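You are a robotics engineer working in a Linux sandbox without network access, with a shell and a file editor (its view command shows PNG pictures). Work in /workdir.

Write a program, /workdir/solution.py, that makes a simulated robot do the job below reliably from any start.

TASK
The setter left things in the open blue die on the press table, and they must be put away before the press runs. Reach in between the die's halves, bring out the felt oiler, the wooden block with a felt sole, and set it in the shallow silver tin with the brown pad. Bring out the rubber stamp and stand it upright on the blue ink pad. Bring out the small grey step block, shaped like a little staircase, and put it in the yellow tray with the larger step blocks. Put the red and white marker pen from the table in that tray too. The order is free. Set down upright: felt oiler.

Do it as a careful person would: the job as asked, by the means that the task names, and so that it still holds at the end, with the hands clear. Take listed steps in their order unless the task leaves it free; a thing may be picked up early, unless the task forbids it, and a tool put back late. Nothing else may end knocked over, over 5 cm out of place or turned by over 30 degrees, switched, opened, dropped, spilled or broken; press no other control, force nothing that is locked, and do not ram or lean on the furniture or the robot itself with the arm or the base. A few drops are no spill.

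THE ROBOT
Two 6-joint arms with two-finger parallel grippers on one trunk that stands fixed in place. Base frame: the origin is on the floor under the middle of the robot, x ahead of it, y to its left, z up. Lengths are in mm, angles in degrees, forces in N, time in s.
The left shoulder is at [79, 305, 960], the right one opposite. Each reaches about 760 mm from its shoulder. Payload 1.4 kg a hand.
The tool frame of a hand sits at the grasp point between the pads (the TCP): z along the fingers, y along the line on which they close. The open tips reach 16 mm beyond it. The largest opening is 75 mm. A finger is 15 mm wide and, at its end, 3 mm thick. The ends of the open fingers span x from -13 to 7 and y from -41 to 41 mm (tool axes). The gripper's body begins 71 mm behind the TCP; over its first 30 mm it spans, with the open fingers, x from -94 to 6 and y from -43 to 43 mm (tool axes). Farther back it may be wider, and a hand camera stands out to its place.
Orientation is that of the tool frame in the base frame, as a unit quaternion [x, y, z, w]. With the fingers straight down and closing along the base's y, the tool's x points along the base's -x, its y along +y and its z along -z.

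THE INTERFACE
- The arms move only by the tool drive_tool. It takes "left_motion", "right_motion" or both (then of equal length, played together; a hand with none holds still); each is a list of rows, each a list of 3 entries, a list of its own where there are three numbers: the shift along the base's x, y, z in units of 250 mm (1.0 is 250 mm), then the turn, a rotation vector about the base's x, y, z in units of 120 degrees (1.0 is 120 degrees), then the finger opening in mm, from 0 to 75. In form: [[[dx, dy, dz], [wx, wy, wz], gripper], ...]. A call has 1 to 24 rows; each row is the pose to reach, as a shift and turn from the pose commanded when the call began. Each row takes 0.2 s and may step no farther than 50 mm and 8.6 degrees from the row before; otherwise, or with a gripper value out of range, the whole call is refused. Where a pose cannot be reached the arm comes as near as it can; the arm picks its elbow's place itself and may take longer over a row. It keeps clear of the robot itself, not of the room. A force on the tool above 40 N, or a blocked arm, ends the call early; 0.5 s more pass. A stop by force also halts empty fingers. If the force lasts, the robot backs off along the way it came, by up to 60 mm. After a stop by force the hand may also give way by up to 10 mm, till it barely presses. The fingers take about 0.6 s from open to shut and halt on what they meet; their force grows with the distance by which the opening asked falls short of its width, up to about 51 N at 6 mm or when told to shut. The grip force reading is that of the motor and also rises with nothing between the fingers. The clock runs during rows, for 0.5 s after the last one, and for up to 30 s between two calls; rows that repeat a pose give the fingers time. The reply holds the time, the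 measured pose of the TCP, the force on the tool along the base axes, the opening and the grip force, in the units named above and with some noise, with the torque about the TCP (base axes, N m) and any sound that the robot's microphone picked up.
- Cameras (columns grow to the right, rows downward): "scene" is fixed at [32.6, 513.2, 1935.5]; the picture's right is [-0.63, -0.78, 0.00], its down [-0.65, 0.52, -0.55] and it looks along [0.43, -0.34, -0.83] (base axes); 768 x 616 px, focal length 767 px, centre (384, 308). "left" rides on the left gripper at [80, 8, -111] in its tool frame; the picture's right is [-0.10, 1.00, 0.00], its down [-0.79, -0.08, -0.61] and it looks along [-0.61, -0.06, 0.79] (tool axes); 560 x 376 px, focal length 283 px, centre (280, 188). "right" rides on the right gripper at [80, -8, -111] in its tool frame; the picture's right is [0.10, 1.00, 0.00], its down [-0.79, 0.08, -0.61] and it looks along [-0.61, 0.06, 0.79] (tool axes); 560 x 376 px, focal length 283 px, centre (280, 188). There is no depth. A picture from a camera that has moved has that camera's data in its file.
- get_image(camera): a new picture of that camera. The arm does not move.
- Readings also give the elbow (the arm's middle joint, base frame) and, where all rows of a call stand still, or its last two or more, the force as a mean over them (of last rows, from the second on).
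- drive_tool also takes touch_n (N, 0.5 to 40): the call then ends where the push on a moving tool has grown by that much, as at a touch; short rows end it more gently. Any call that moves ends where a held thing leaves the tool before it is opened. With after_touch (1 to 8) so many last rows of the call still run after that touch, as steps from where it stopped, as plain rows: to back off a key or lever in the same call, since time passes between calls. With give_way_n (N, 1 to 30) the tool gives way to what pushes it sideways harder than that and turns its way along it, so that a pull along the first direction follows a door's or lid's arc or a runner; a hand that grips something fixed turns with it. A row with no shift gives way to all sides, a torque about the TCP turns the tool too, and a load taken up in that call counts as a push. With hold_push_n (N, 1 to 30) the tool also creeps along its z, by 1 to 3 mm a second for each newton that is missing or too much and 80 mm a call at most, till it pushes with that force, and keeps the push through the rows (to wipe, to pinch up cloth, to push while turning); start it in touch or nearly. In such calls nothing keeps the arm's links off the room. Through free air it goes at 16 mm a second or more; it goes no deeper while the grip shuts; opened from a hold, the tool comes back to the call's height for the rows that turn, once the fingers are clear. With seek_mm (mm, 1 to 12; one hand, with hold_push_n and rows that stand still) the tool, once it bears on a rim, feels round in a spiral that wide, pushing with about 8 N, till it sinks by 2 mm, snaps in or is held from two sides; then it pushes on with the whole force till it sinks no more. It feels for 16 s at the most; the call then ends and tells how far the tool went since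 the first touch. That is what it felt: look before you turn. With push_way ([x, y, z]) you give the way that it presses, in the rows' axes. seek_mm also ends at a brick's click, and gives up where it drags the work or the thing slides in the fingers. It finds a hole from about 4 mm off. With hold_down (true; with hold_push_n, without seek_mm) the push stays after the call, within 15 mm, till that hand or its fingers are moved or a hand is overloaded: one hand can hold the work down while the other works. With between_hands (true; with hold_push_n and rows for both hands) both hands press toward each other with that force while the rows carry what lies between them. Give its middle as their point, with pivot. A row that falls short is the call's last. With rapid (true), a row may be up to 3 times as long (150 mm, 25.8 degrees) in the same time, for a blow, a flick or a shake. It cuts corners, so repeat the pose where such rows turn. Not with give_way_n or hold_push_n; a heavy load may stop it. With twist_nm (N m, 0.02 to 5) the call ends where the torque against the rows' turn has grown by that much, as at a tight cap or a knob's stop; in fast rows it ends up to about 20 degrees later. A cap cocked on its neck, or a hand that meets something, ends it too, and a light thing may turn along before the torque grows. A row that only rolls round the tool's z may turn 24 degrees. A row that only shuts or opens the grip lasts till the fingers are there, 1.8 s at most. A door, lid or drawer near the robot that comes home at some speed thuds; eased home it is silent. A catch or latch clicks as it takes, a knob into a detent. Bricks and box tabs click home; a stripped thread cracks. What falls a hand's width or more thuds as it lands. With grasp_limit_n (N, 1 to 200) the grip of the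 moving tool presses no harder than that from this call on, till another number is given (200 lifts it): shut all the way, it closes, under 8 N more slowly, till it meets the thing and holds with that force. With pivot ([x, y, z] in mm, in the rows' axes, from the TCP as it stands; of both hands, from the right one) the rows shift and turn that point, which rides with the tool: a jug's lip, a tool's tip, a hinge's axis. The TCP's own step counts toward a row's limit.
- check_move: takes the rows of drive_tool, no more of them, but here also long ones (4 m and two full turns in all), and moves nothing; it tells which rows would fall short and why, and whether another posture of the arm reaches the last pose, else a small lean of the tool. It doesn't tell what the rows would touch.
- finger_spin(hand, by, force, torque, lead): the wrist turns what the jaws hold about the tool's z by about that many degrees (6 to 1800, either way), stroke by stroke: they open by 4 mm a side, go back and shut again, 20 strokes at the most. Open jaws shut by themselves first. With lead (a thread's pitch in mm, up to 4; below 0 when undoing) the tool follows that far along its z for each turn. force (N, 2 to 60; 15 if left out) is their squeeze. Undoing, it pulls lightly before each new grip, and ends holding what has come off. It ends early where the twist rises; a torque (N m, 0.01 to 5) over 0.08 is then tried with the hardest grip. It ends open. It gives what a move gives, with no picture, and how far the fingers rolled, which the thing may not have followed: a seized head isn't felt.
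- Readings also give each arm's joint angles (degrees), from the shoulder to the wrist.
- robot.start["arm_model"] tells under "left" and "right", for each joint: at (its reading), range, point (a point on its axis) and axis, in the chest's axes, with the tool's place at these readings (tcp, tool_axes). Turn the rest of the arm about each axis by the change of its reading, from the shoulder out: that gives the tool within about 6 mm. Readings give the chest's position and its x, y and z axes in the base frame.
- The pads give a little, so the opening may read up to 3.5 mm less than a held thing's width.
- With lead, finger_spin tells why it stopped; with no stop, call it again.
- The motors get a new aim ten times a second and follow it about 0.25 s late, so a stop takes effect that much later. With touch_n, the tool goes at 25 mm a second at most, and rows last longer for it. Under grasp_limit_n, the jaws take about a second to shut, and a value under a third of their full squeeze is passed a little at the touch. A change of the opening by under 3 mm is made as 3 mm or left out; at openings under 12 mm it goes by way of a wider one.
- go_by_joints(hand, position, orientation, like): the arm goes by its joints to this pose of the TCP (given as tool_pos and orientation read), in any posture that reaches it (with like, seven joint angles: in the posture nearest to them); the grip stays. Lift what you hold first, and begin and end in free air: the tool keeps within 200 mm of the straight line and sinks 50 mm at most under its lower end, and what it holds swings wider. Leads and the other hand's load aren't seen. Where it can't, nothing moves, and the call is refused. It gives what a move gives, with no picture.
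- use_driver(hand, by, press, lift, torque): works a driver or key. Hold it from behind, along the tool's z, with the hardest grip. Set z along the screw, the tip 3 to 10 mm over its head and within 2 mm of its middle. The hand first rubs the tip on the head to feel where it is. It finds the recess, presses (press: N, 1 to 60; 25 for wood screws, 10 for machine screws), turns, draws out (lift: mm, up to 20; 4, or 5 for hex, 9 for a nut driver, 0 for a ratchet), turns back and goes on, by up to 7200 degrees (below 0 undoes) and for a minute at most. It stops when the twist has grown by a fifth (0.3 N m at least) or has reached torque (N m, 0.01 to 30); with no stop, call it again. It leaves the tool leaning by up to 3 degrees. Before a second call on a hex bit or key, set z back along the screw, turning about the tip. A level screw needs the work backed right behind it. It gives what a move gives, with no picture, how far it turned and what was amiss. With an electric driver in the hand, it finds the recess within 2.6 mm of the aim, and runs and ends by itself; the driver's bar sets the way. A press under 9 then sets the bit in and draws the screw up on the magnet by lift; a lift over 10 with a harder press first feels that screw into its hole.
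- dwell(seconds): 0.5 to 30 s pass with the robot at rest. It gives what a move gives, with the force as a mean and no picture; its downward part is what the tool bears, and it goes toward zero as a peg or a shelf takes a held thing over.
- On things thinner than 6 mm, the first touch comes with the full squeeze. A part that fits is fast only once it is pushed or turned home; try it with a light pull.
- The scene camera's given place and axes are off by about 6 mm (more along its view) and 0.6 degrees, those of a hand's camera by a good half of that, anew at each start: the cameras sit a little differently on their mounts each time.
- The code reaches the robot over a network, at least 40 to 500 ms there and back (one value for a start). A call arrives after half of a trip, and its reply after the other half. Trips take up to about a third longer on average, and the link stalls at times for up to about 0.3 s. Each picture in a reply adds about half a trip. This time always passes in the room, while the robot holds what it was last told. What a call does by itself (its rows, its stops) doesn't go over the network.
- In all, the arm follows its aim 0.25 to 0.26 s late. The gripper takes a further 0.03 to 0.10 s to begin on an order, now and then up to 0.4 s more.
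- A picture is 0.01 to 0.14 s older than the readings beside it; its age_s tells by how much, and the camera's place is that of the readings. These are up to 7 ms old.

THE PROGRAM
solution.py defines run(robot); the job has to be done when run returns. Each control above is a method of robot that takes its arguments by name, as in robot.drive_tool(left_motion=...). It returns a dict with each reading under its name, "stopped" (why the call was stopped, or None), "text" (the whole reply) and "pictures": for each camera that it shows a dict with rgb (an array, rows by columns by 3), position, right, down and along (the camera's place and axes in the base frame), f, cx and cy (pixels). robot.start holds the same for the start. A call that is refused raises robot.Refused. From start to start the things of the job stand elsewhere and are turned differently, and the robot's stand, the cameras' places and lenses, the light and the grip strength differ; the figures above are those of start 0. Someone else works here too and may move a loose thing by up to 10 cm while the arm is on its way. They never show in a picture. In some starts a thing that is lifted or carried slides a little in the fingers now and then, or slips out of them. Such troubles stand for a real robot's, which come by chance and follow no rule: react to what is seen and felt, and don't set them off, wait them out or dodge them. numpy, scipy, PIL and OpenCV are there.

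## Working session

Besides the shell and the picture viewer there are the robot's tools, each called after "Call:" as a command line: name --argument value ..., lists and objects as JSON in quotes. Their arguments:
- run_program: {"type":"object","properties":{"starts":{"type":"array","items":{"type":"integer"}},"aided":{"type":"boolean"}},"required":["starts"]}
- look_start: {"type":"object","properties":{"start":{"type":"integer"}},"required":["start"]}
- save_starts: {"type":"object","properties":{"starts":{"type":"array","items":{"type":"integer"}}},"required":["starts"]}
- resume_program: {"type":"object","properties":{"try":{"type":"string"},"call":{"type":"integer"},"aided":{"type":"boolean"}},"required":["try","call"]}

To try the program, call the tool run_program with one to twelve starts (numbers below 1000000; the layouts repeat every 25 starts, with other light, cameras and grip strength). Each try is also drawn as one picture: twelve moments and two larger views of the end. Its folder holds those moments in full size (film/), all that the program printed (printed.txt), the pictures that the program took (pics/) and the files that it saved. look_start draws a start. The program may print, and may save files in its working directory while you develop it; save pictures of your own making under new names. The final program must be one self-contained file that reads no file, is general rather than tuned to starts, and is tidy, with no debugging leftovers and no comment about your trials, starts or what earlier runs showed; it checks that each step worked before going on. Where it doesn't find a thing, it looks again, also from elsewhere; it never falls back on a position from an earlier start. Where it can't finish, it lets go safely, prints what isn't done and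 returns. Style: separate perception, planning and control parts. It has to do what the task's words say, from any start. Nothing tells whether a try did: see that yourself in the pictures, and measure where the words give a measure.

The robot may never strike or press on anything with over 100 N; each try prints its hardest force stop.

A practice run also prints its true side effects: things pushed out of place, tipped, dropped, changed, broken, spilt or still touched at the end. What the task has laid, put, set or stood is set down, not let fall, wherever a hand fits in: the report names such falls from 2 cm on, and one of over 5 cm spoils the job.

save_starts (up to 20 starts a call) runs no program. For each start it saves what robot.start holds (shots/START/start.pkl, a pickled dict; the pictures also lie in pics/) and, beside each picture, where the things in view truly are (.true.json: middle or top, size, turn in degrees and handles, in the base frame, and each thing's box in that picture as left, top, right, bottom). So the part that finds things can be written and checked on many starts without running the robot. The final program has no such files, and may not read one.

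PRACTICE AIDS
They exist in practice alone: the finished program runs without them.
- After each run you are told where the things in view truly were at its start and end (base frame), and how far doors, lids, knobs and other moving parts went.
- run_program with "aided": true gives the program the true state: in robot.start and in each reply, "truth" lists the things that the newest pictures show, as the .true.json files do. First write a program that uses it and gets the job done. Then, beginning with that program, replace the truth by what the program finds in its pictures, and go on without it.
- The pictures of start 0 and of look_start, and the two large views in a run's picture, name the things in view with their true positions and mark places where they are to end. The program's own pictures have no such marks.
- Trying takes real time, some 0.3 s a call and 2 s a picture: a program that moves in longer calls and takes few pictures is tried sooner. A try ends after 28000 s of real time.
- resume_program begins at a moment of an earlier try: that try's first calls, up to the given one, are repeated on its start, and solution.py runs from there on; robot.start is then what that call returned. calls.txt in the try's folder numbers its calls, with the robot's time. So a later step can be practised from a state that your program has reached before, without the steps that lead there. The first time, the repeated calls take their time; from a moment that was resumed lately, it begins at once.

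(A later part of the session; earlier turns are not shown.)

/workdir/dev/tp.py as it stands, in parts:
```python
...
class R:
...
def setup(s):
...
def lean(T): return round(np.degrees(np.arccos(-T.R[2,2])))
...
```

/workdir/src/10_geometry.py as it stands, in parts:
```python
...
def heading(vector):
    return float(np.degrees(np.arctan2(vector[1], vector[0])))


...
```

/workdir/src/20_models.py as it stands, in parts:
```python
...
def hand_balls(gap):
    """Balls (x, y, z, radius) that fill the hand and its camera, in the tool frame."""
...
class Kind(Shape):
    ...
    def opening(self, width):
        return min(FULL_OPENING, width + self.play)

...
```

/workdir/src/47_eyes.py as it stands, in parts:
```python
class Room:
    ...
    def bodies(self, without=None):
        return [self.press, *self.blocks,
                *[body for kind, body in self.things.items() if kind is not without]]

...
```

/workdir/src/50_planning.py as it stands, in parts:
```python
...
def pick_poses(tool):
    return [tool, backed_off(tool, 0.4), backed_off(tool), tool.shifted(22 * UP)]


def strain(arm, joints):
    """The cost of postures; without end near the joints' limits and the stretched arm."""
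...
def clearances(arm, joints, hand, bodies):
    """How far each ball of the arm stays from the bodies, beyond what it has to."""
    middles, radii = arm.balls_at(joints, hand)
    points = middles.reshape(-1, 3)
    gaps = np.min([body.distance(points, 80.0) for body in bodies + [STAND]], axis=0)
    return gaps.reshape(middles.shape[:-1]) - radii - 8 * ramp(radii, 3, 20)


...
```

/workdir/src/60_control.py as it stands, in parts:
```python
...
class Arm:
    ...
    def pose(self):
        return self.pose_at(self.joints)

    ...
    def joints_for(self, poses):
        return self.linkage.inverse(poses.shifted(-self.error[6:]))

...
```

```bash
cd /workdir; cat src/60_control.py src/70_task.py; cat dev/tp.py dev/lib.py dev/util.py dev/mont.py
```

```text
# ----------------------------------------------------------------------------
# Control: driving one arm and its fingers
# ----------------------------------------------------------------------------

class Setback(Exception):
    """A step did not work out."""


class Dropped(Setback):
    """The held thing has left the fingers."""


class Arm:
    """One arm. error holds what the pictures tell of its joints' offsets and its shift."""

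    ROW_LENGTH, ROW_ANGLE, MOST_ROWS = 38.0, 6.8, 22

    def __init__(self, robot, side):
        self.robot, self.side, self.mirror = robot, side, 1 if side == "left" else -1
        chest = Pose(robot.start["chest position"], np.array(robot.start["chest axes"]).T)
        self.linkage = Linkage(robot.start["arm_model"][side], chest)
        self.error, self.covariance = np.zeros(9), np.diag([1.5] + [1.7] * 5 + [7, 7, 3]) ** 2
        self.mount = self.stated_mount = self.held = None
        self.mount_quality, self.opening, self.parked = -1.0, FULL_OPENING, False
        self._note(robot.start)
        self.last_seen = self.reading

    def _note(self, reply):
        self.reading = np.array(reply[f"{self.side}_joint angles"])[JOINTS]
        self.gap = float(np.clip(reply[f"{self.side}_finger_gap"], 0, FULL_OPENING))
        self.force = np.array(reply[f"{self.side}_contact_force"])

    @property
    def joints(self):
        return self.reading + self.error[:6]

    @property
    def pose(self):
        return self.pose_at(self.joints)

    def pose_at(self, joints):
        return self.linkage.forward(joints).shifted(self.error[6:])

    def joints_for(self, poses):
        return self.linkage.inverse(poses.shifted(-self.error[6:]))

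    def balls(self):
        """Balls that fill the hand and what it holds, in the tool frame."""
        if not self.held:
            return hand_balls(self.gap)
        skin = self.held.pose.outward(self.held.shape.skin[::2])
        return np.vstack([hand_balls(self.gap), np.c_[skin, np.full(len(skin), 3.0)]])

    def balls_at(self, joints, hand):
        middles, radii = self.linkage.balls(joints, hand)
        return middles + self.error[6:], radii

    def note_camera(self, stated):
        """Take the posture from a picture; gives how far the camera has crept since."""
        crept = np.linalg.norm((self.linkage.forward(self.reading) @ self.stated_mount).p - stated.p)
        self.reading = self.linkage.inverse(stated @ self.stated_mount.inverse())
        return crept

    def camera_guess(self):
        """The camera's pose; it grows less sure as the arm moves between pictures."""
        doubt = 0.25 + 0.75 * ramp(np.abs(self.reading - self.last_seen).max(), 0, 60)
        self.covariance = self.covariance + np.diag(doubt * np.array([0.6] * 6 + [1.5] * 3)) ** 2
        self.last_seen, camera = self.reading, self.pose @ self.mount
        twists = np.vstack([self.linkage.twists(self.joints, camera.p - self.error[6:]), np.eye(3, 6)])
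        return Guess(camera, twists, self.covariance)

    def correct(self, change, covariance):
        self.error, self.covariance = self.error + change, covariance

    def rest(self, seconds):
        self._note(self.robot.dwell(seconds=seconds))

    def _drive(self, shifts, spins, **options):
        """One call; tells whether it ran to its end, or else stopped at a touch."""
        rows = [[(shift / 250).tolist(), (spin / 120).tolist(), float(self.opening)]
                for shift, spin in zip(shifts, spins)]
        try:
            reply = self.robot.drive_tool(**{f"{self.side}_motion": rows}, **options)
        except self.robot.Refused as refusal:
            raise Setback(f"the robot refused a move ({refusal})") from None
        self._note(reply)
        record(self, reply, len(rows))
        if self.held and self.gap < 8:
            raise Dropped(f"the {self.held.shape.name} slipped out of the fingers")
        if reply["stopped"] and "touch_n" in options and "touch" in reply["stopped"]:
            return False
        if reply["stopped"] or "out of reach" in reply["text"]:
            raise Setback(f"the {self.side} arm stopped short ({reply['stopped'] or 'out of reach'})")
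        return True

    def follow(self, path, pace=1.0, **options):
        """Go along a path of joint angles, easing in and out of every call."""
        self.parked = False
        path = path - self.error[:6]
        poses = self.linkage.forward(path)
        steps = poses[:-1].inverse() @ poses[1:]
        lengths, angles = Pose().apart(steps)
        effort = np.r_[0, np.maximum(lengths / self.ROW_LENGTH, angles / self.ROW_ANGLE).cumsum()]
        rows = max(2.0, effort[-1] * np.pi / 2 / pace + 1)
        calls = int(np.ceil(rows / self.MOST_ROWS))
        eased = (1 - np.cos(np.linspace(0, np.pi, int(np.ceil(rows / calls)) + 1))) / 2
        for call in range(calls):
            marks = effort[-1] * (call + np.r_[eased, 1, 1]) / calls
            poses = self.linkage.forward(np.transpose([np.interp(marks, effort, angle) for angle in path.T]))
            if not self._drive(*poses[0].offset(poses[1:]), **options):
                return False
        return True

    def slide(self, target, pace=0.6, **options):
        """Move the tool in a straight line."""
        start = self.pose
        shift, spin = start.offset(target)
        shares = np.linspace(0, 1, 9)
        path = self.joints_for(Pose(start.p + shares[:, None] * shift,
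                                    np.array([turn(share * spin) for share in shares]) @ start.R))
        if np.isnan(path).any():
            raise Setback(f"the {self.side} arm cannot reach that far")
        return self.follow(path, pace, **options)

    def settle(self, target, within=2.0):
        """Work off what the soft joints leave between the tool and its target."""
        for _ in range(4):
            distance, angle = self.pose.apart(target)
            if distance < within and angle < within:
                break
            self.slide(target)
        log("  settled", *self.pose.offset(target))

    def feel_down(self, target, beyond=9.0):
        """Lower the tool until it bears on something, about at the target's height."""
        for _ in range(6):
            height = self.pose.p[2]
            arrived = self.slide(target.shifted(-beyond * UP), touch_n=7.0)
            above = self.pose.p[2] - target.p[2]
            log("  feel", arrived, round(above, 1), self.force)
            if arrived or above < 3 or height - self.pose.p[2] < 1:
                break
        return above

    def set_fingers(self, opening, **options):
        self.opening = opening
        self._drive(np.zeros((3, 3)), np.zeros((3, 3)), **options)


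# ----------------------------------------------------------------------------
# The job
# ----------------------------------------------------------------------------

HOMES = {BLOCK: TRAY, PEN: TRAY, OILER: TIN, STAMP: INK_PAD}
PARKING_HEIGHT = TABLE_HEIGHT + 115


def is_home(thing, home):
    """Whether a thing lies in the tray, or stands upright on the pad that is meant for it."""
    if home.shape is TRAY:
        return bool(within(thing.middle, home))
    pose, pad = home.pose.inverse() @ thing.pose, home.shape.solids[0]
    sole = pose.outward(thing.shape.solids[0].points)
    return bool(pose.R[2, 2] > 0.98 and abs(pose.p[2] - pad.high[2]) < 8
                and (np.abs(sole[:, :2]) < pad.high[:2] + 3).all())


class Job:
    def __init__(self, robot):
        self.arms = [Arm(robot, side) for side in ("left", "right")]
        self.eyes = Eyes(robot, self.arms)
        self.room = self.planner = None

    # -- moving about

    def parking_joints(self, arm):
        """A posture with the hand swung out to the side, out of the scene camera's way."""
        yaw = 80 * arm.mirror
        place = (arm.linkage.points[0] + 250 * about_z(yaw)[:, 0]) * (1, 1, 0) + PARKING_HEIGHT * UP
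        return arm.joints_for(Pose(place, pointing(5, yaw)))

    def travel(self, arm, joints):
        path = self.planner.route(arm, joints)
        if path is None:
            raise Setback(f"there is no free way for the {arm.side} arm")
        arm.follow(path, 0.8 if arm.held else 1.0)

    def park(self, arms):
        for arm in arms:
            if not arm.parked:
                self.travel(arm, self.parking_joints(arm))
                arm.parked = True

    def go(self, arm, pose):
        """Bring a hand to a pose in free air, with the other arm out of its way."""
        self.park([other for other in self.arms if other is not arm])
        self.travel(arm, arm.joints_for(pose))

    # -- looking

    def prepare(self):
        """Swing the arms aside, learn how the cameras sit, and find what is in view."""
        for arm in self.arms:
            if arm.gap < FULL_OPENING - 2:
                arm.set_fingers(FULL_OPENING)
            if arm.pose.p[2] < PARKING_HEIGHT - 10:
                arm.slide(arm.pose.shifted((PARKING_HEIGHT - arm.pose.p[2]) * UP), pace=1.0)
            self.eyes.learn_mount(arm)
            arm.follow(np.linspace(arm.joints, self.parking_joints(arm), 20))
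            arm.parked = True
            self.eyes.learn_mount(arm)
        if not any(self.eyes.find_press() for _ in range(3)):
            raise Setback("the press is not in view")
        self.room = self.eyes.room
        self.planner = Planner(self.room, self.arms)
        self.eyes.look_over_scene([kind for kind in LOOSE if kind is not BLOCK])

    def look_at(self, target, wanted, skip=0):
        """Point a hand's camera at a place; tells whether the wanted thing is seen there."""
        views = self.planner.viewpoints(target, wanted)
        if not views:
            return False
        arm, pose = views[min(skip, len(views) - 1)]
        self.go(arm, pose)
        return wanted in self.eyes.look_from_hand(arm, [wanted])

    def locate(self, kind, last_place=None):
        """See a thing from close by: where it was, else by the scene camera, else on a tour."""
        def where_known(skip=0):
            return kind in self.room.things and self.look_at(self.room.things[kind].middle, kind, skip)

        die = self.room.press.pose.outward(grid([95], (-100, 0, 100), [DIE_HEIGHT + 20]))
        table = self.room.press.pose.outward(grid([-170], (0, -220, 220, -440, 440), [15]))
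        if where_known() or where_known(6):
            return
        if kind in self.room.things:
            last_place = self.room.things.pop(kind).middle
        if last_place is None and kind in (BLOCK, OILER, STAMP):
            if any(self.look_at(place, kind) for place in die):
                return
        self.park(self.arms)
        if kind in self.eyes.look_over_scene([kind]) and where_known():
            return
        self.room.things.pop(kind, None)
        tour = np.vstack([table, die])
        if last_place is not None:
            tour = tour[np.argsort(np.linalg.norm(tour - last_place, axis=1))]
        for place in tour:
            if self.look_at(place, kind) and where_known():
                return
        raise Setback(f"the {kind.name} is nowhere to be seen")

    # -- handling

    def pick(self, arm, kind, grip):
        """Take a thing with the given grip, aiming by a look from just before it."""
        planned, width = self.room.things[kind].pose, kind.widths[grip]
        arm.opening = kind.opening(width)
        self.go(arm, backed_off(planned @ kind.grips[grip]))
        for attempt in range(3):
            if kind not in self.eyes.look_from_hand(arm, [kind]):
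                raise Setback(f"the {kind.name} is not where it was")
            pose = self.room.things[kind].pose
            distance, angle = planned.apart(pose)
            if distance > 25 or angle > 15:
                raise Setback(f"the {kind.name} has been moved")
            tool = pose @ kind.grips[grip]
            if arm.pose.apart(backed_off(tool))[0] < 12:
                break
            arm.slide(backed_off(tool))
        arm.slide(backed_off(tool, 0.55))
        arm.settle(backed_off(tool, 0.55))
        if kind is PEN:
            arm.slide(backed_off(tool, 0.12))
            arm.settle(backed_off(tool, 0.12), 3)
            arm.feel_down(tool, 4)
        else:
            arm.slide(tool)
            arm.settle(tool, 2.5)
        note("grip", arm, kind, tool)
        arm.set_fingers(0, grasp_limit_n=kind.squeeze)
        log("  gap", arm.gap, width)
        if not max(8, width - 19) < arm.gap < width + 19:
            raise Setback(f"the fingers missed the {kind.name}")
        held = arm.pose.inverse() @ self.room.things.pop(kind).pose
        arm.held = Body(kind, held.shifted(-(held @ kind.grips[grip]).p[1] * LEFT))
        tool = arm.pose
        arm.slide(tool.shifted(24 * UP), pace=0.4)
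        arm.slide(backed_off(tool))
        self.eyes.look_from_hand(arm)

    def placing(self, arm, places):
        """The best tool pose at which the held thing rests at one of the places."""
        nods = np.array([0, -4, 4, -8, 8])
        grips = arm.held.pose.inverse() @ Pose(R=turns(LEFT, nods))
        option = next(self.planner.placings(arm, arm.held.shape, grips, (nods / 2) ** 2, places, arm.gap), None)
        if option is None:
            raise Setback(f"there is no room to set the {arm.held.shape.name} down")
        log("  placing", round(option.cost, 1), option.place.p, nods[option.grip])
        return option.place @ grips[option.grip]

    def put_down(self, arm, find_places, look):
        """Carry the held thing over one of the places, look again, and set it down."""
        places = find_places()
        tool = self.placing(arm, places)
        for attempt in range(4):
            self.go(arm, tool.shifted(places.hover * UP))
            look()
            places, before = find_places(), tool
            distance, angle = (tool @ arm.held.pose).apart(places.poses)
            tool = self.placing(arm, places._replace(costs=places.costs + np.minimum(distance / 8 + angle / 8, 12)))
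            distance, angle = before.apart(tool)
            if distance < 30 and angle < 20:
                break
        else:
            raise Setback("the place keeps changing")
        if distance > 6 or angle > 5:
            arm.slide(tool.shifted(places.hover * UP))
        low = tool.shifted((45 if places.hover > 80 else 14) * UP)
        arm.slide(low)
        arm.settle(low, 2.5)
        above = arm.feel_down(tool)
        if above > 15:
            raise Setback(f"something is in the way of the {arm.held.shape.name}")
        self.release(arm)

    def release(self, arm):
        kind, pose = arm.held.shape, arm.pose @ arm.held.pose
        note("release", arm, kind, arm.pose)
        self.room.put(kind, level_pose(kind, pose, self.room.bodies()))
        arm.held = None
        arm.set_fingers(min(FULL_OPENING, arm.gap + RELEASE_PLAY + 3))
        arm.slide(backed_off(arm.pose), pace=0.45)
        arm.set_fingers(FULL_OPENING)

    def carry_home(self, arm):
        kind = arm.held.shape
        home = HOMES[kind]

        def look():
            if home not in self.eyes.look_from_hand(arm, [home]):
                self.locate(home)

        self.put_down(arm, lambda: self.planner.goals(kind, home), look)

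    def carry_aside(self, arm, wish):
        kind = arm.held.shape

        def places():
            found = self.planner.waysides(kind, wish.p)
            distance, angle = wish.apart(found.poses)
            return found._replace(costs=found.costs + distance / 15 + angle / 8)

        def look():
            self.eyes.look_from_hand(arm)
            self.eyes.look_over_scene()

        self.put_down(arm, places, look)

    def recover(self, arm):
        """Leave nothing in the hand and draw it back into free air."""
        if arm.held and arm.gap < 8:
            arm.held = None
        if arm.held:
            arm.slide(arm.pose.shifted(30 * UP))
            self.carry_aside(arm, arm.pose @ arm.held.pose)
        elif not arm.parked:
            if arm.gap < 30:
                arm.set_fingers(40)
            for share in (1.0, 0.5):
                pose = backed_off(arm.pose, share)
                if np.isfinite(strain(arm, arm.joints_for(pose))):
                    arm.slide(pose)
                    break
            arm.set_fingers(FULL_OPENING)

    def put_away(self, kind):
        """Bring one thing to its home, over stops on the table where one grip won't do."""
        home, last_place = HOMES[kind], None
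        for attempt in range(10):
            arm = None
            try:
                if home not in self.room.things:
                    self.locate(home)
                self.locate(kind, last_place)
                thing = self.room.things[kind]
                if is_home(thing, self.room.things[home]):
                    return True
                goals = self.planner.goals(kind, home)
                for stops in range(3):
                    move = self.planner.first_move(thing, goals, stops)
                    if move:
                        break
                else:
                    raise Setback(f"no grip brings the {kind.name} to the {home.name}")
                arm = move.arm
                log("PLAN", kind.name, stops, arm.side, round(move.cost, 1), move.place.p,
                    arm.joints_for(thing.pose @ kind.grips[move.grip]), arm.joints_for(move.place @ kind.grips[move.grip]))
                self.pick(arm, kind, move.grip)
                if stops:
                    self.carry_aside(arm, move.place)
                else:
                    self.carry_home(arm)
            except Setback as setback:
                print(f"Trying again: {setback}.")
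                if arm:
                    last_place = arm.pose.p
                    try:
                        self.recover(arm)
                    except Setback as setback:
                        print("recover failed", setback)
        return False


def level_pose(kind, pose, bodies):
    """The pose into which a thing settles when it is let go there."""
    rest = max((rest for rest, _ in kind.rests), key=lambda rest: rest.R[2] @ pose.R[2])
    middle, R = pose.outward(kind.middle), pose.R @ rest.R.T
    places = level_places(bodies)
    places = places[np.linalg.norm((places - middle)[:, :2], axis=1) < 30]
    bottom = pose.outward(kind.corners)[:, 2].min()
    level = places[np.abs(places[:, 2] - bottom).argmin(), 2] if len(places) else bottom
    return Pose([*middle[:2], level], about_z(heading(R[:, 0]))) @ rest


def run(robot):
    job = Job(robot)
    job.prepare()
    for kind in CARRIED:
        log("RESULT", kind.name, job.put_away(kind))
    job.park(job.arms)

from ts import *
class R:
    def __init__(s,d): s.start=d
def setup(s):
    d=load(s); arms=[Arm(R(d),h) for h in('left','right')]; T=truth(s)
    st=[t for t in T if t['name']=='rubber stamp'][0]['centre']
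    room=Room(Body(PRESS,Pose([st[0]-90,st[1],900])))
    for t in T:
        if 'centre' not in t: continue
        if t['name'] in KINDS: room.things[KINDS[t['name']]]=Body(KINDS[t['name']],tpose(t))
        if t['name']=='large step block': room.blocks.append(Body(LARGE_BLOCK,tpose(t)))
    for k,dy,dx in((OILER,100,-3),(BLOCK,-110,0)): room.things[k]=Body(k,Pose([st[0]+dx,st[1]+dy,1110],about_z(-90)))
    for a in arms: a.mount=Pose([80,8*a.mirror,-111],np.array([[-.098*a.mirror,-.787,-.609],[.995,-.078*a.mirror,-.06*a.mirror],[0,-.612,.791]]))
    return room,arms,Planner(room,arms)
def lean(T): return round(np.degrees(np.arccos(-T.R[2,2])))
if __name__=='__main__':
  for s in eval(sys.argv[1]):
    room,arms,pl=setup(s); print('start',s,room.press.pose.p,len(room.blocks))
    for k in CARRIED:
        if k not in room.things or HOMES[k] not in room.things: print('  ',k.name,'unknown'); continue
        for step in range(3):
            t0=time.time(); g=pl.goals(k,HOMES[k]); th=room.things[k]
            for stops in range(2):
                m=pl.first_move(th,g,stops)
                if m: break
            if not m: print('  ',k.name,'NONE',len(g.poses),[len(pl.picks(a,th)) for a in arms],f'{time.time()-t0:.0f}s'); break
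            a,b=th.pose@k.grips[m.grip],m.place@k.grips[m.grip]
            print('  ',k.name.split()[-1],stops,m.arm.side,f'{m.cost:.0f}','lean',lean(a),lean(b),'to',m.place.p.round(),m.arm.joints_for(a).round()[2:],m.arm.joints_for(b).round()[2:],f'{time.time()-t0:.0f}s',flush=True)
            room.things[k]=Body(k,m.place)
            if not stops: break
import glob as _g
for _f in sorted(_g.glob('/workdir/src/[0-9]*.py')): exec(compile(open(_f).read(),_f,'exec'))
import sys,time,pickle,json,glob,os
from util import load,truth,starts,loadpic,crop,save
np.set_printoptions(precision=1,suppress=True,linewidth=200,legacy='1.25')
def log(*a): print(*a)
import json,glob,pickle,numpy as np,cv2
from PIL import Image
def load(s): return pickle.load(open(f'/workdir/shots/{s}/start.pkl','rb'))
def truth(s): return json.load(open(f'/workdir/shots/{s}/pics/000_scene.true.json'))['things']
def starts(): return sorted(int(p.split('/')[-1]) for p in glob.glob('/workdir/shots/*'))
def proj(p,X):
    X=np.asarray(X,float)-p['position']
    z=X@np.array(p['along'])
    return np.stack([p['cx']+p['f']*(X@np.array(p['right']))/z,p['cy']+p['f']*(X@np.array(p['down']))/z],-1)
def ray(p,u,v):
    d=np.array(p['along'])+(u-p['cx'])/p['f']*np.array(p['right'])+(v-p['cy'])/p['f']*np.array(p['down'])
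    return d/np.linalg.norm(d)
def onz(p,u,v,z):
    d=ray(p,u,v); return np.array(p['position'])+d*(z-p['position'][2])/d[2]
def loadpic(path):
    p=json.load(open(path.replace('.png','.json')))
    p={k:(np.array(v) if isinstance(v,list) else v) for k,v in p.items()}
    p['rgb']=np.array(Image.open(path).convert('RGB')); return p
def crop(rgb,x0,y0,x1,y1,k,gam=1.0,grid=0):
    c=rgb[y0:y1,x0:x1].astype(np.float32)/255
    c=(c**gam*255).astype(np.uint8)
    c=cv2.resize(c,None,fx=k,fy=k,interpolation=cv2.INTER_CUBIC)
    if grid:
        for x in range((x0//grid+1)*grid,x1,grid):
            cv2.line(c,(int((x-x0)*k),0),(int((x-x0)*k),8),(255,255,0)); cv2.putText(c,str(x),(int((x-x0)*k),20),0,.4,(255,255,0))
        for y in range((y0//grid+1)*grid,y1,grid):
            cv2.line(c,(0,int((y-y0)*k)),(8,int((y-y0)*k)),(255,255,0)); cv2.putText(c,str(y),(10,int((y-y0)*k)),0,.4,(255,255,0))
    return c
def save(a,n): Image.fromarray(a).save(n)
import sys,glob,numpy as np,cv2
from PIL import Image
def mont(files,out,cols=3,k=1.0,gam=.8):
    ims=[]
    for f in files:
        a=np.array(Image.open(f).convert('RGB'))
        if 'scene' not in f and 'film' not in f: a=a[::-1,::-1]
        a=((a/255.)**gam*255).astype(np.uint8)
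        s=k*560/a.shape[1]
        a=cv2.resize(a,None,fx=s,fy=s,interpolation=cv2.INTER_CUBIC if s>1 else cv2.INTER_AREA)
        cv2.putText(a,f.split('/')[-1],(5,15),0,.5,(255,255,0)); ims.append(a)
    h=max(a.shape[0] for a in ims); w=max(a.shape[1] for a in ims); rows=(len(ims)+cols-1)//cols
    M=np.zeros((h*rows,w*cols,3),np.uint8)
    for i,a in enumerate(ims): M[i//cols*h:i//cols*h+a.shape[0],i%cols*w:i%cols*w+a.shape[1]]=a
    Image.fromarray(M).save(out)
if __name__=='__main__':
    mont(sys.argv[3:],'/workdir/dev/a.png',int(sys.argv[1]),float(sys.argv[2]))
```

View /workdir/start0/pics/000_scene.png

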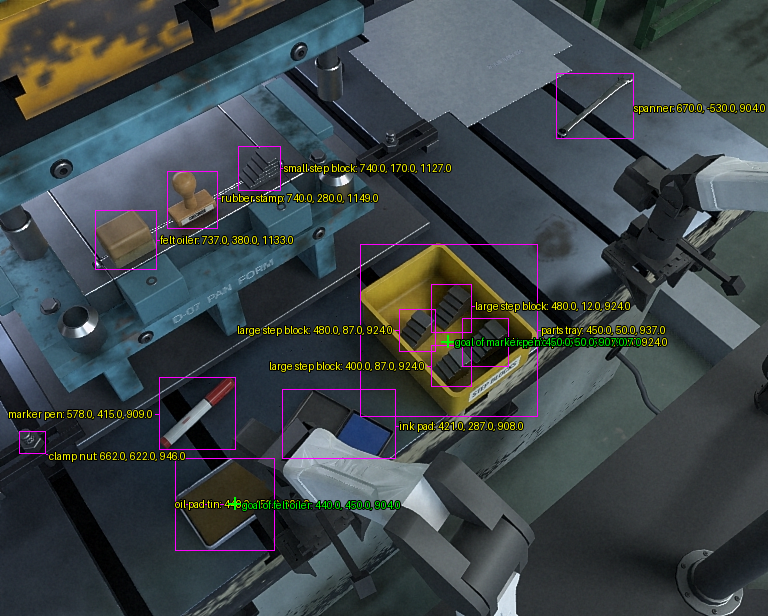

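```bash
cd /workdir/dev; export OMP_NUM_THREADS=1 OPENBLAS_NUM_THREADS=1; cat ts.py; cat > t.py <<'E'
from tp import *
for s in (0,2,8):
    room,arms,pl=setup(s); print('start',s,room.press.pose.p)
    for k in (BLOCK,PEN):
        th=room.things[k]; T=th.pose@k.grips
        print(k.name,len(T),th.pose.p, heading(th.pose.R[:,0]))
        for a in arms:
            J=np.stack([a.joints_for(p) for p in pick_poses(T)],1); st=strain(a,J); ok=np.isfinite(st).all(1)
            print(' ',a.side,np.isfinite(st).sum(0),ok.sum())
            if ok.any():
                hand=hand_balls(k.opening(k.widths.max()))
                c=clearances(a,J[ok],hand,room.bodies(k)); 
                for i,cc,j in list(zip(np.flatnonzero(ok),c,J[ok]))[:14]:
                    w=np.unravel_index(cc.argmin(),cc.shape)
                    print('    ',i,k.widths[i],lean(T[i]),j[0].round(),cc.min().round(1),w[0],hand[w[1]-14] if w[1]>=14 else w[1])
E
python t.py
```

```text
from lib import *
KINDS={'parts tray':TRAY,'ink pad':INK_PAD,'oil pad tin':TIN,'marker pen':PEN,'felt oiler':OILER,'rubber stamp':STAMP,'small step block':BLOCK}
def tpose(t):
    P=Pose([*t['centre'][:2],t['foot_top_z'][0]],about_z(t['yaw']))
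    return P@Pose((0,-36,0)) if t['name']=='ink pad' else P
if __name__=='__main__':
  for s in eval(sys.argv[1]):
    d=load(s); t0=time.time(); p=Picture(d['pictures']['scene'])
    for h in('left','right'):
        L=Linkage(d['arm_model'][h],Pose(d['chest position'])); m,r=L.balls(L.zero,hand_balls(75))
        for u,z,rr in zip(p.project(m),p.depth(m),r):
            if z>100: cv2.circle(p.blind,tuple(u.astype(int)),int((rr+14)*p.f/z),1,-1)
    press,q=find_press(p,[4,4,6,.45,.45,.45]); T={t['name']:t for t in truth(s) if 'centre' in t}
    e=press.pose.p-np.array(T['rubber stamp']['centre'])+(90,0,249)
    out=f'{s} press {q:.2f} {e[:2]} {heading(press.pose.R[:,0]):.1f} {time.time()-t0:.0f}s|'; B=[press]
    for n,k in KINDS.items():
        t0=time.time(); pl=level_places([press])
        if k in(OILER,STAMP,BLOCK): pl=pl[pl[:,2]>1100]
        else: pl=pl[pl[:,2]<905]
        q,P,sh=search(p,k,pl,B,k.rests[:1]); ok=False
        if P is not None and n in T:
            tp=tpose(T[n]); dp=np.linalg.norm((P.p-tp.p-e)[:2]); dy=wrapped(heading(P.R[:,0])-heading(tp.R[:,0]),k.rests[0][1]); ok=dp<12
            out+=f' {n.split()[-1]} {q:.2f}/{sh:.1f} '+(f'{dp:.0f},{dy:.0f}' if ok else f'WRONG{dp:.0f}')+f' {time.time()-t0:.0f}s|'
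        else: out+=f' {n.split()[-1]} none {q:.2f}|'
        if ok: B.append(Body(k,P))
    print(out,flush=True)
start 0 [650. 280. 900.]
small step block 160 [ 740.  170. 1110.] -90.0
  left [5 6 7 5] 5
     11 34 85 [ 15.  49.  41.   6. 105.   1.] 4.6 0 [  4.5 -37.5   5.    2.5]
     12 34 90 [ 15.  45.  52.  -7. 105.  -0.] 2.0 0 [  88.   -8. -122.   22.]
     13 34 95 [ 15.  44.  59. -18. 105.  -1.] -6.1 0 [  88.   -8. -122.   22.]
     14 34 100 [ 15.  44.  64. -28. 105.  -3.] -15.1 0 [  88.   -8. -122.   22.]
     15 34 105 [ 15.  45.  67. -38. 105.  -4.] -24.9 0 [  88.   -8. -122.   22.]
  right [0 0 0 0] 0
marker pen 3556 [578. 415. 900.] -79.0
  left [319 260 169 279] 169
     0 18 24 [-10.  37.  74.  45.  91. -89.] -3.8 0 [  5. -22.  14.   2.]
     1 18 24 [ -8.  38.  74.  45.  96. -87.] -4.0 0 [ -3. -22.  14.   2.]
     2 18 26 [ -6.  39.  73.  45. 102. -85.] -4.2 0 [ -3. -22.  14.   2.]
     3 18 28 [ -4.  40.  72.  46. 108. -83.] -4.4 0 [ -3. -22.  14.   2.]
     4 18 31 [ -2.  42.  70.  47. 113. -82.] -4.6 0 [ -3. -22.  14.   2.]
     5 18 34 [ -1.  45.  68.  48. 119. -80.] -7.4 0 13
     6 18 38 [  0.  47.  65.  50. 124. -78.] -14.8 0 13
     7 18 42 [  1.  51.  62.  53. 129. -75.] -22.4 0 13
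     8 18 46 [  2.  54.  57.  56. 134. -73.] -30.1 0 13
     9 18 50 [  3.  58.  52.  60. 139. -70.] -37.9 3 13
     57 18 46 [ -25.   46.   61.   61.   46. -108.] -6.3 0 [  5. -22.  14.   2.]
     58 18 42 [ -23.   43.   65.   57.   51. -104.] -6.1 0 [  5. -22.  14.   2.]
     59 18 38 [ -21.   41.   68.   54.   56. -101.] -5.8 0 [  5. -22.  14.   2.]
     60 18 34 [-19.  39.  70.  51.  62. -99.] -5.5 0 [  5. -22.  14.   2.]
  right [0 0 0 0] 0
start 2 [600. 130. 900.]
small step block 160 [ 690.   20. 1110.] -90.0
  left [4 5 6 4] 4
     12 34 90 [ 32.  51.  42.  -2. 122.  -0.] 2.0 0 [  88.    8. -122.   22.]
     13 34 95 [ 32.  49.  51. -15. 122.  -3.] -6.1 0 [  88.   -8. -122.   22.]
     14 34 100 [ 32.  48.  56. -26. 122.  -6.] -15.1 0 [  88.   -8. -122.   22.]
     15 34 105 [ 32.  49.  60. -37. 121.  -9.] -24.9 0 [  88.    8. -122.   22.]
  right [4 4 5 3] 3
     13 34 95 [ 34.  54.  41. -11. 124.  -3.] -6.1 0 [  88.    8. -122.   22.]
     14 34 100 [ 34.  53.  49. -23. 124.  -7.] -15.1 0 [  88.    8. -122.   22.]
     15 34 105 [ 34.  53.  53. -34. 123. -10.] -24.9 0 [  88.   -8. -122.   22.]
marker pen 3556 [536.  87. 900.] 128.0
  left [387 377 357 391] 357
     73 18 46 [ 14.  50.  54.  52.  50. -20.] -29.6 3 [-74.  26. -90.  21.]
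     74 18 50 [ 13.  45.  66.  39.  48. -17.] -35.4 1 13
     75 18 54 [ 13.  40.  77.  27.  47. -13.] -27.3 3 13
     76 18 58 [12. 37. 86. 15. 45. -9.] -19.9 0 [  88.    8. -122.   22.]
     77 18 63 [12. 35. 93.  3. 44. -5.] -32.7 0 [  88.    8. -122.   22.]
     78 18 67 [ 11.  33. 100. -10.  44.   0.] -45.4 0 [  88.    8. -122.   22.]
     79 18 72 [ 11.  33. 107. -22.  44.   5.] -57.9 0 [  88.    8. -122.   22.]
     80 18 76 [ 11.  33. 112. -35.  44.  10.] -70.2 0 [  88.    8. -122.   22.]
     81 18 81 [ 11.  35. 116. -48.  45.  15.] -82.2 0 [  88.    8. -122.   22.]
     210 18 46 [ 13.  46.  61.  50.  50. -22.] -35.4 1 13
     211 18 50 [ 12.  41.  72.  38.  48. -19.] -32.8 3 13
     212 18 54 [ 11.  37.  81.  26.  46. -15.] -19.4 0 [  88.    8. -122.   22.]
     213 18 58 [ 11.  34.  90.  15.  44. -11.] -19.9 0 [  88.    8. -122.   22.]
     214 18 63 [10. 32. 97.  3. 43. -6.] -32.7 0 [  88.    8. -122.   22.]
  right [0 0 0 0] 0
start 8 [ 650. -220.  900.]
small step block 160 [ 740. -330. 1110.] -90.0
  left [0 0 0 0] 0
  right [6 7 7 5] 5
     11 34 85 [-4. 42. 52.  1. 86. -0.] 4.6 0 [  4.5 -37.5   5.    2.5]
     12 34 90 [ -4.  40.  61. -11.  86.  -0.] 2.0 0 [  88.   -8. -122.   22.]
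     13 34 95 [ -4.  39.  67. -21.  86.   0.] -6.1 0 [  88.   -8. -122.   22.]
     14 34 100 [ -4.  39.  72. -31.  86.   1.] -15.1 0 [  88.   -8. -122.   22.]
     15 34 105 [ -4.  40.  75. -40.  86.   1.] -24.9 0 [  88.   -8. -122.   22.]
marker pen 3556 [ 553. -154.  900.] 95.0
  left [232 222 214 223] 187
     81 18 81 [31. 73. 39. -5. 33. 10.] -82.2 0 [  88.    8. -122.   22.]
     218 18 81 [29. 69. 48. -9. 31.  9.] -82.2 0 [  88.    8. -122.   22.]
     219 18 85 [ 29.  68.  56. -25.  32.  17.] -93.7 0 [  88.    8. -122.   22.]
     220 18 90 [ 29.  68.  61. -39.  34.  24.] -104.6 0 [  88.    8. -122.   22.]
     221 18 95 [ 29.  70.  64. -52.  36.  30.] -115.0 0 [  88.    8. -122.   22.]
     222 18 99 [ 29.  72.  65. -62.  39.  36.] -124.7 0 [  88.    8. -122.   22.]
     223 18 104 [ 30.  75.  65. -70.  43.  40.] -133.6 0 [  88.    8. -122.   22.]
     351 18 76 [28. 69. 42.  8. 30. -0.] -70.2 0 [  88.    8. -122.   22.]
     352 18 81 [ 28.  65.  54. -11.  30.   8.] -82.2 0 [  88.    8. -122.   22.]
     353 18 85 [ 28.  65.  62. -28.  31.  16.] -93.7 0 [  88.    8. -122.   22.]
     354 18 90 [ 28.  66.  66. -42.  33.  24.] -104.6 0 [  88.    8. -122.   22.]
     355 18 95 [ 28.  68.  69. -54.  35.  31.] -115.0 0 [  88.    8. -122.   22.]
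     356 18 99 [ 28.  70.  70. -65.  38.  36.] -124.7 0 [  88.    8. -122.   22.]
     357 18 104 [ 28.  73.  70. -74.  41.  41.] -133.6 0 [  88.    8. -122.   22.]
  right [413 349 240 373] 240
     2422 18 41 [  6.  44.  62.  62.  50. -89.] -3.4 0 [ 5. 22. 14.  2.]
     2423 18 37 [  7.  43.  62.  61.  56. -87.] -3.2 0 [ 5. 22. 14.  2.]
     2424 18 32 [  9.  42.  62.  61.  61. -85.] -3.0 0 [ 5. 22. 14.  2.]
     2425 18 28 [ 11.  43.  61.  62.  66. -84.] -2.8 0 [ 5. 22. 14.  2.]
     2426 18 23 [ 13.  43.  60.  63.  72. -82.] -2.5 0 [ 5. 22. 14.  2.]
     2427 18 19 [ 15.  44.  58.  64.  77. -80.] -2.2 0 [ 5. 22. 14.  2.]
     2486 18 41 [-2. 52. 59. 63. 49. 80.] -17.2 0 13
     2487 18 37 [-1. 50. 61. 62. 54. 82.] -13.6 0 13
     2488 18 32 [-0. 48. 62. 61. 59. 84.] -9.9 0 13
     2489 18 28 [ 1. 46. 62. 61. 64. 86.] -6.4 0 13
     2490 18 23 [ 3. 45. 63. 61. 70. 88.] -3.0 0 13
     2491 18 19 [ 5. 44. 63. 62. 75. 90.] -1.6 0 [ -3. -22.  14.   2.]
     2492 18 16 [ 6. 43. 62. 62. 80. 91.] -1.5 0 [ -3. -22.  14.   2.]
     2493 18 13 [ 8. 43. 61. 63. 86. 93.] -1.2 0 [ -3. -22.  14.   2.]
```

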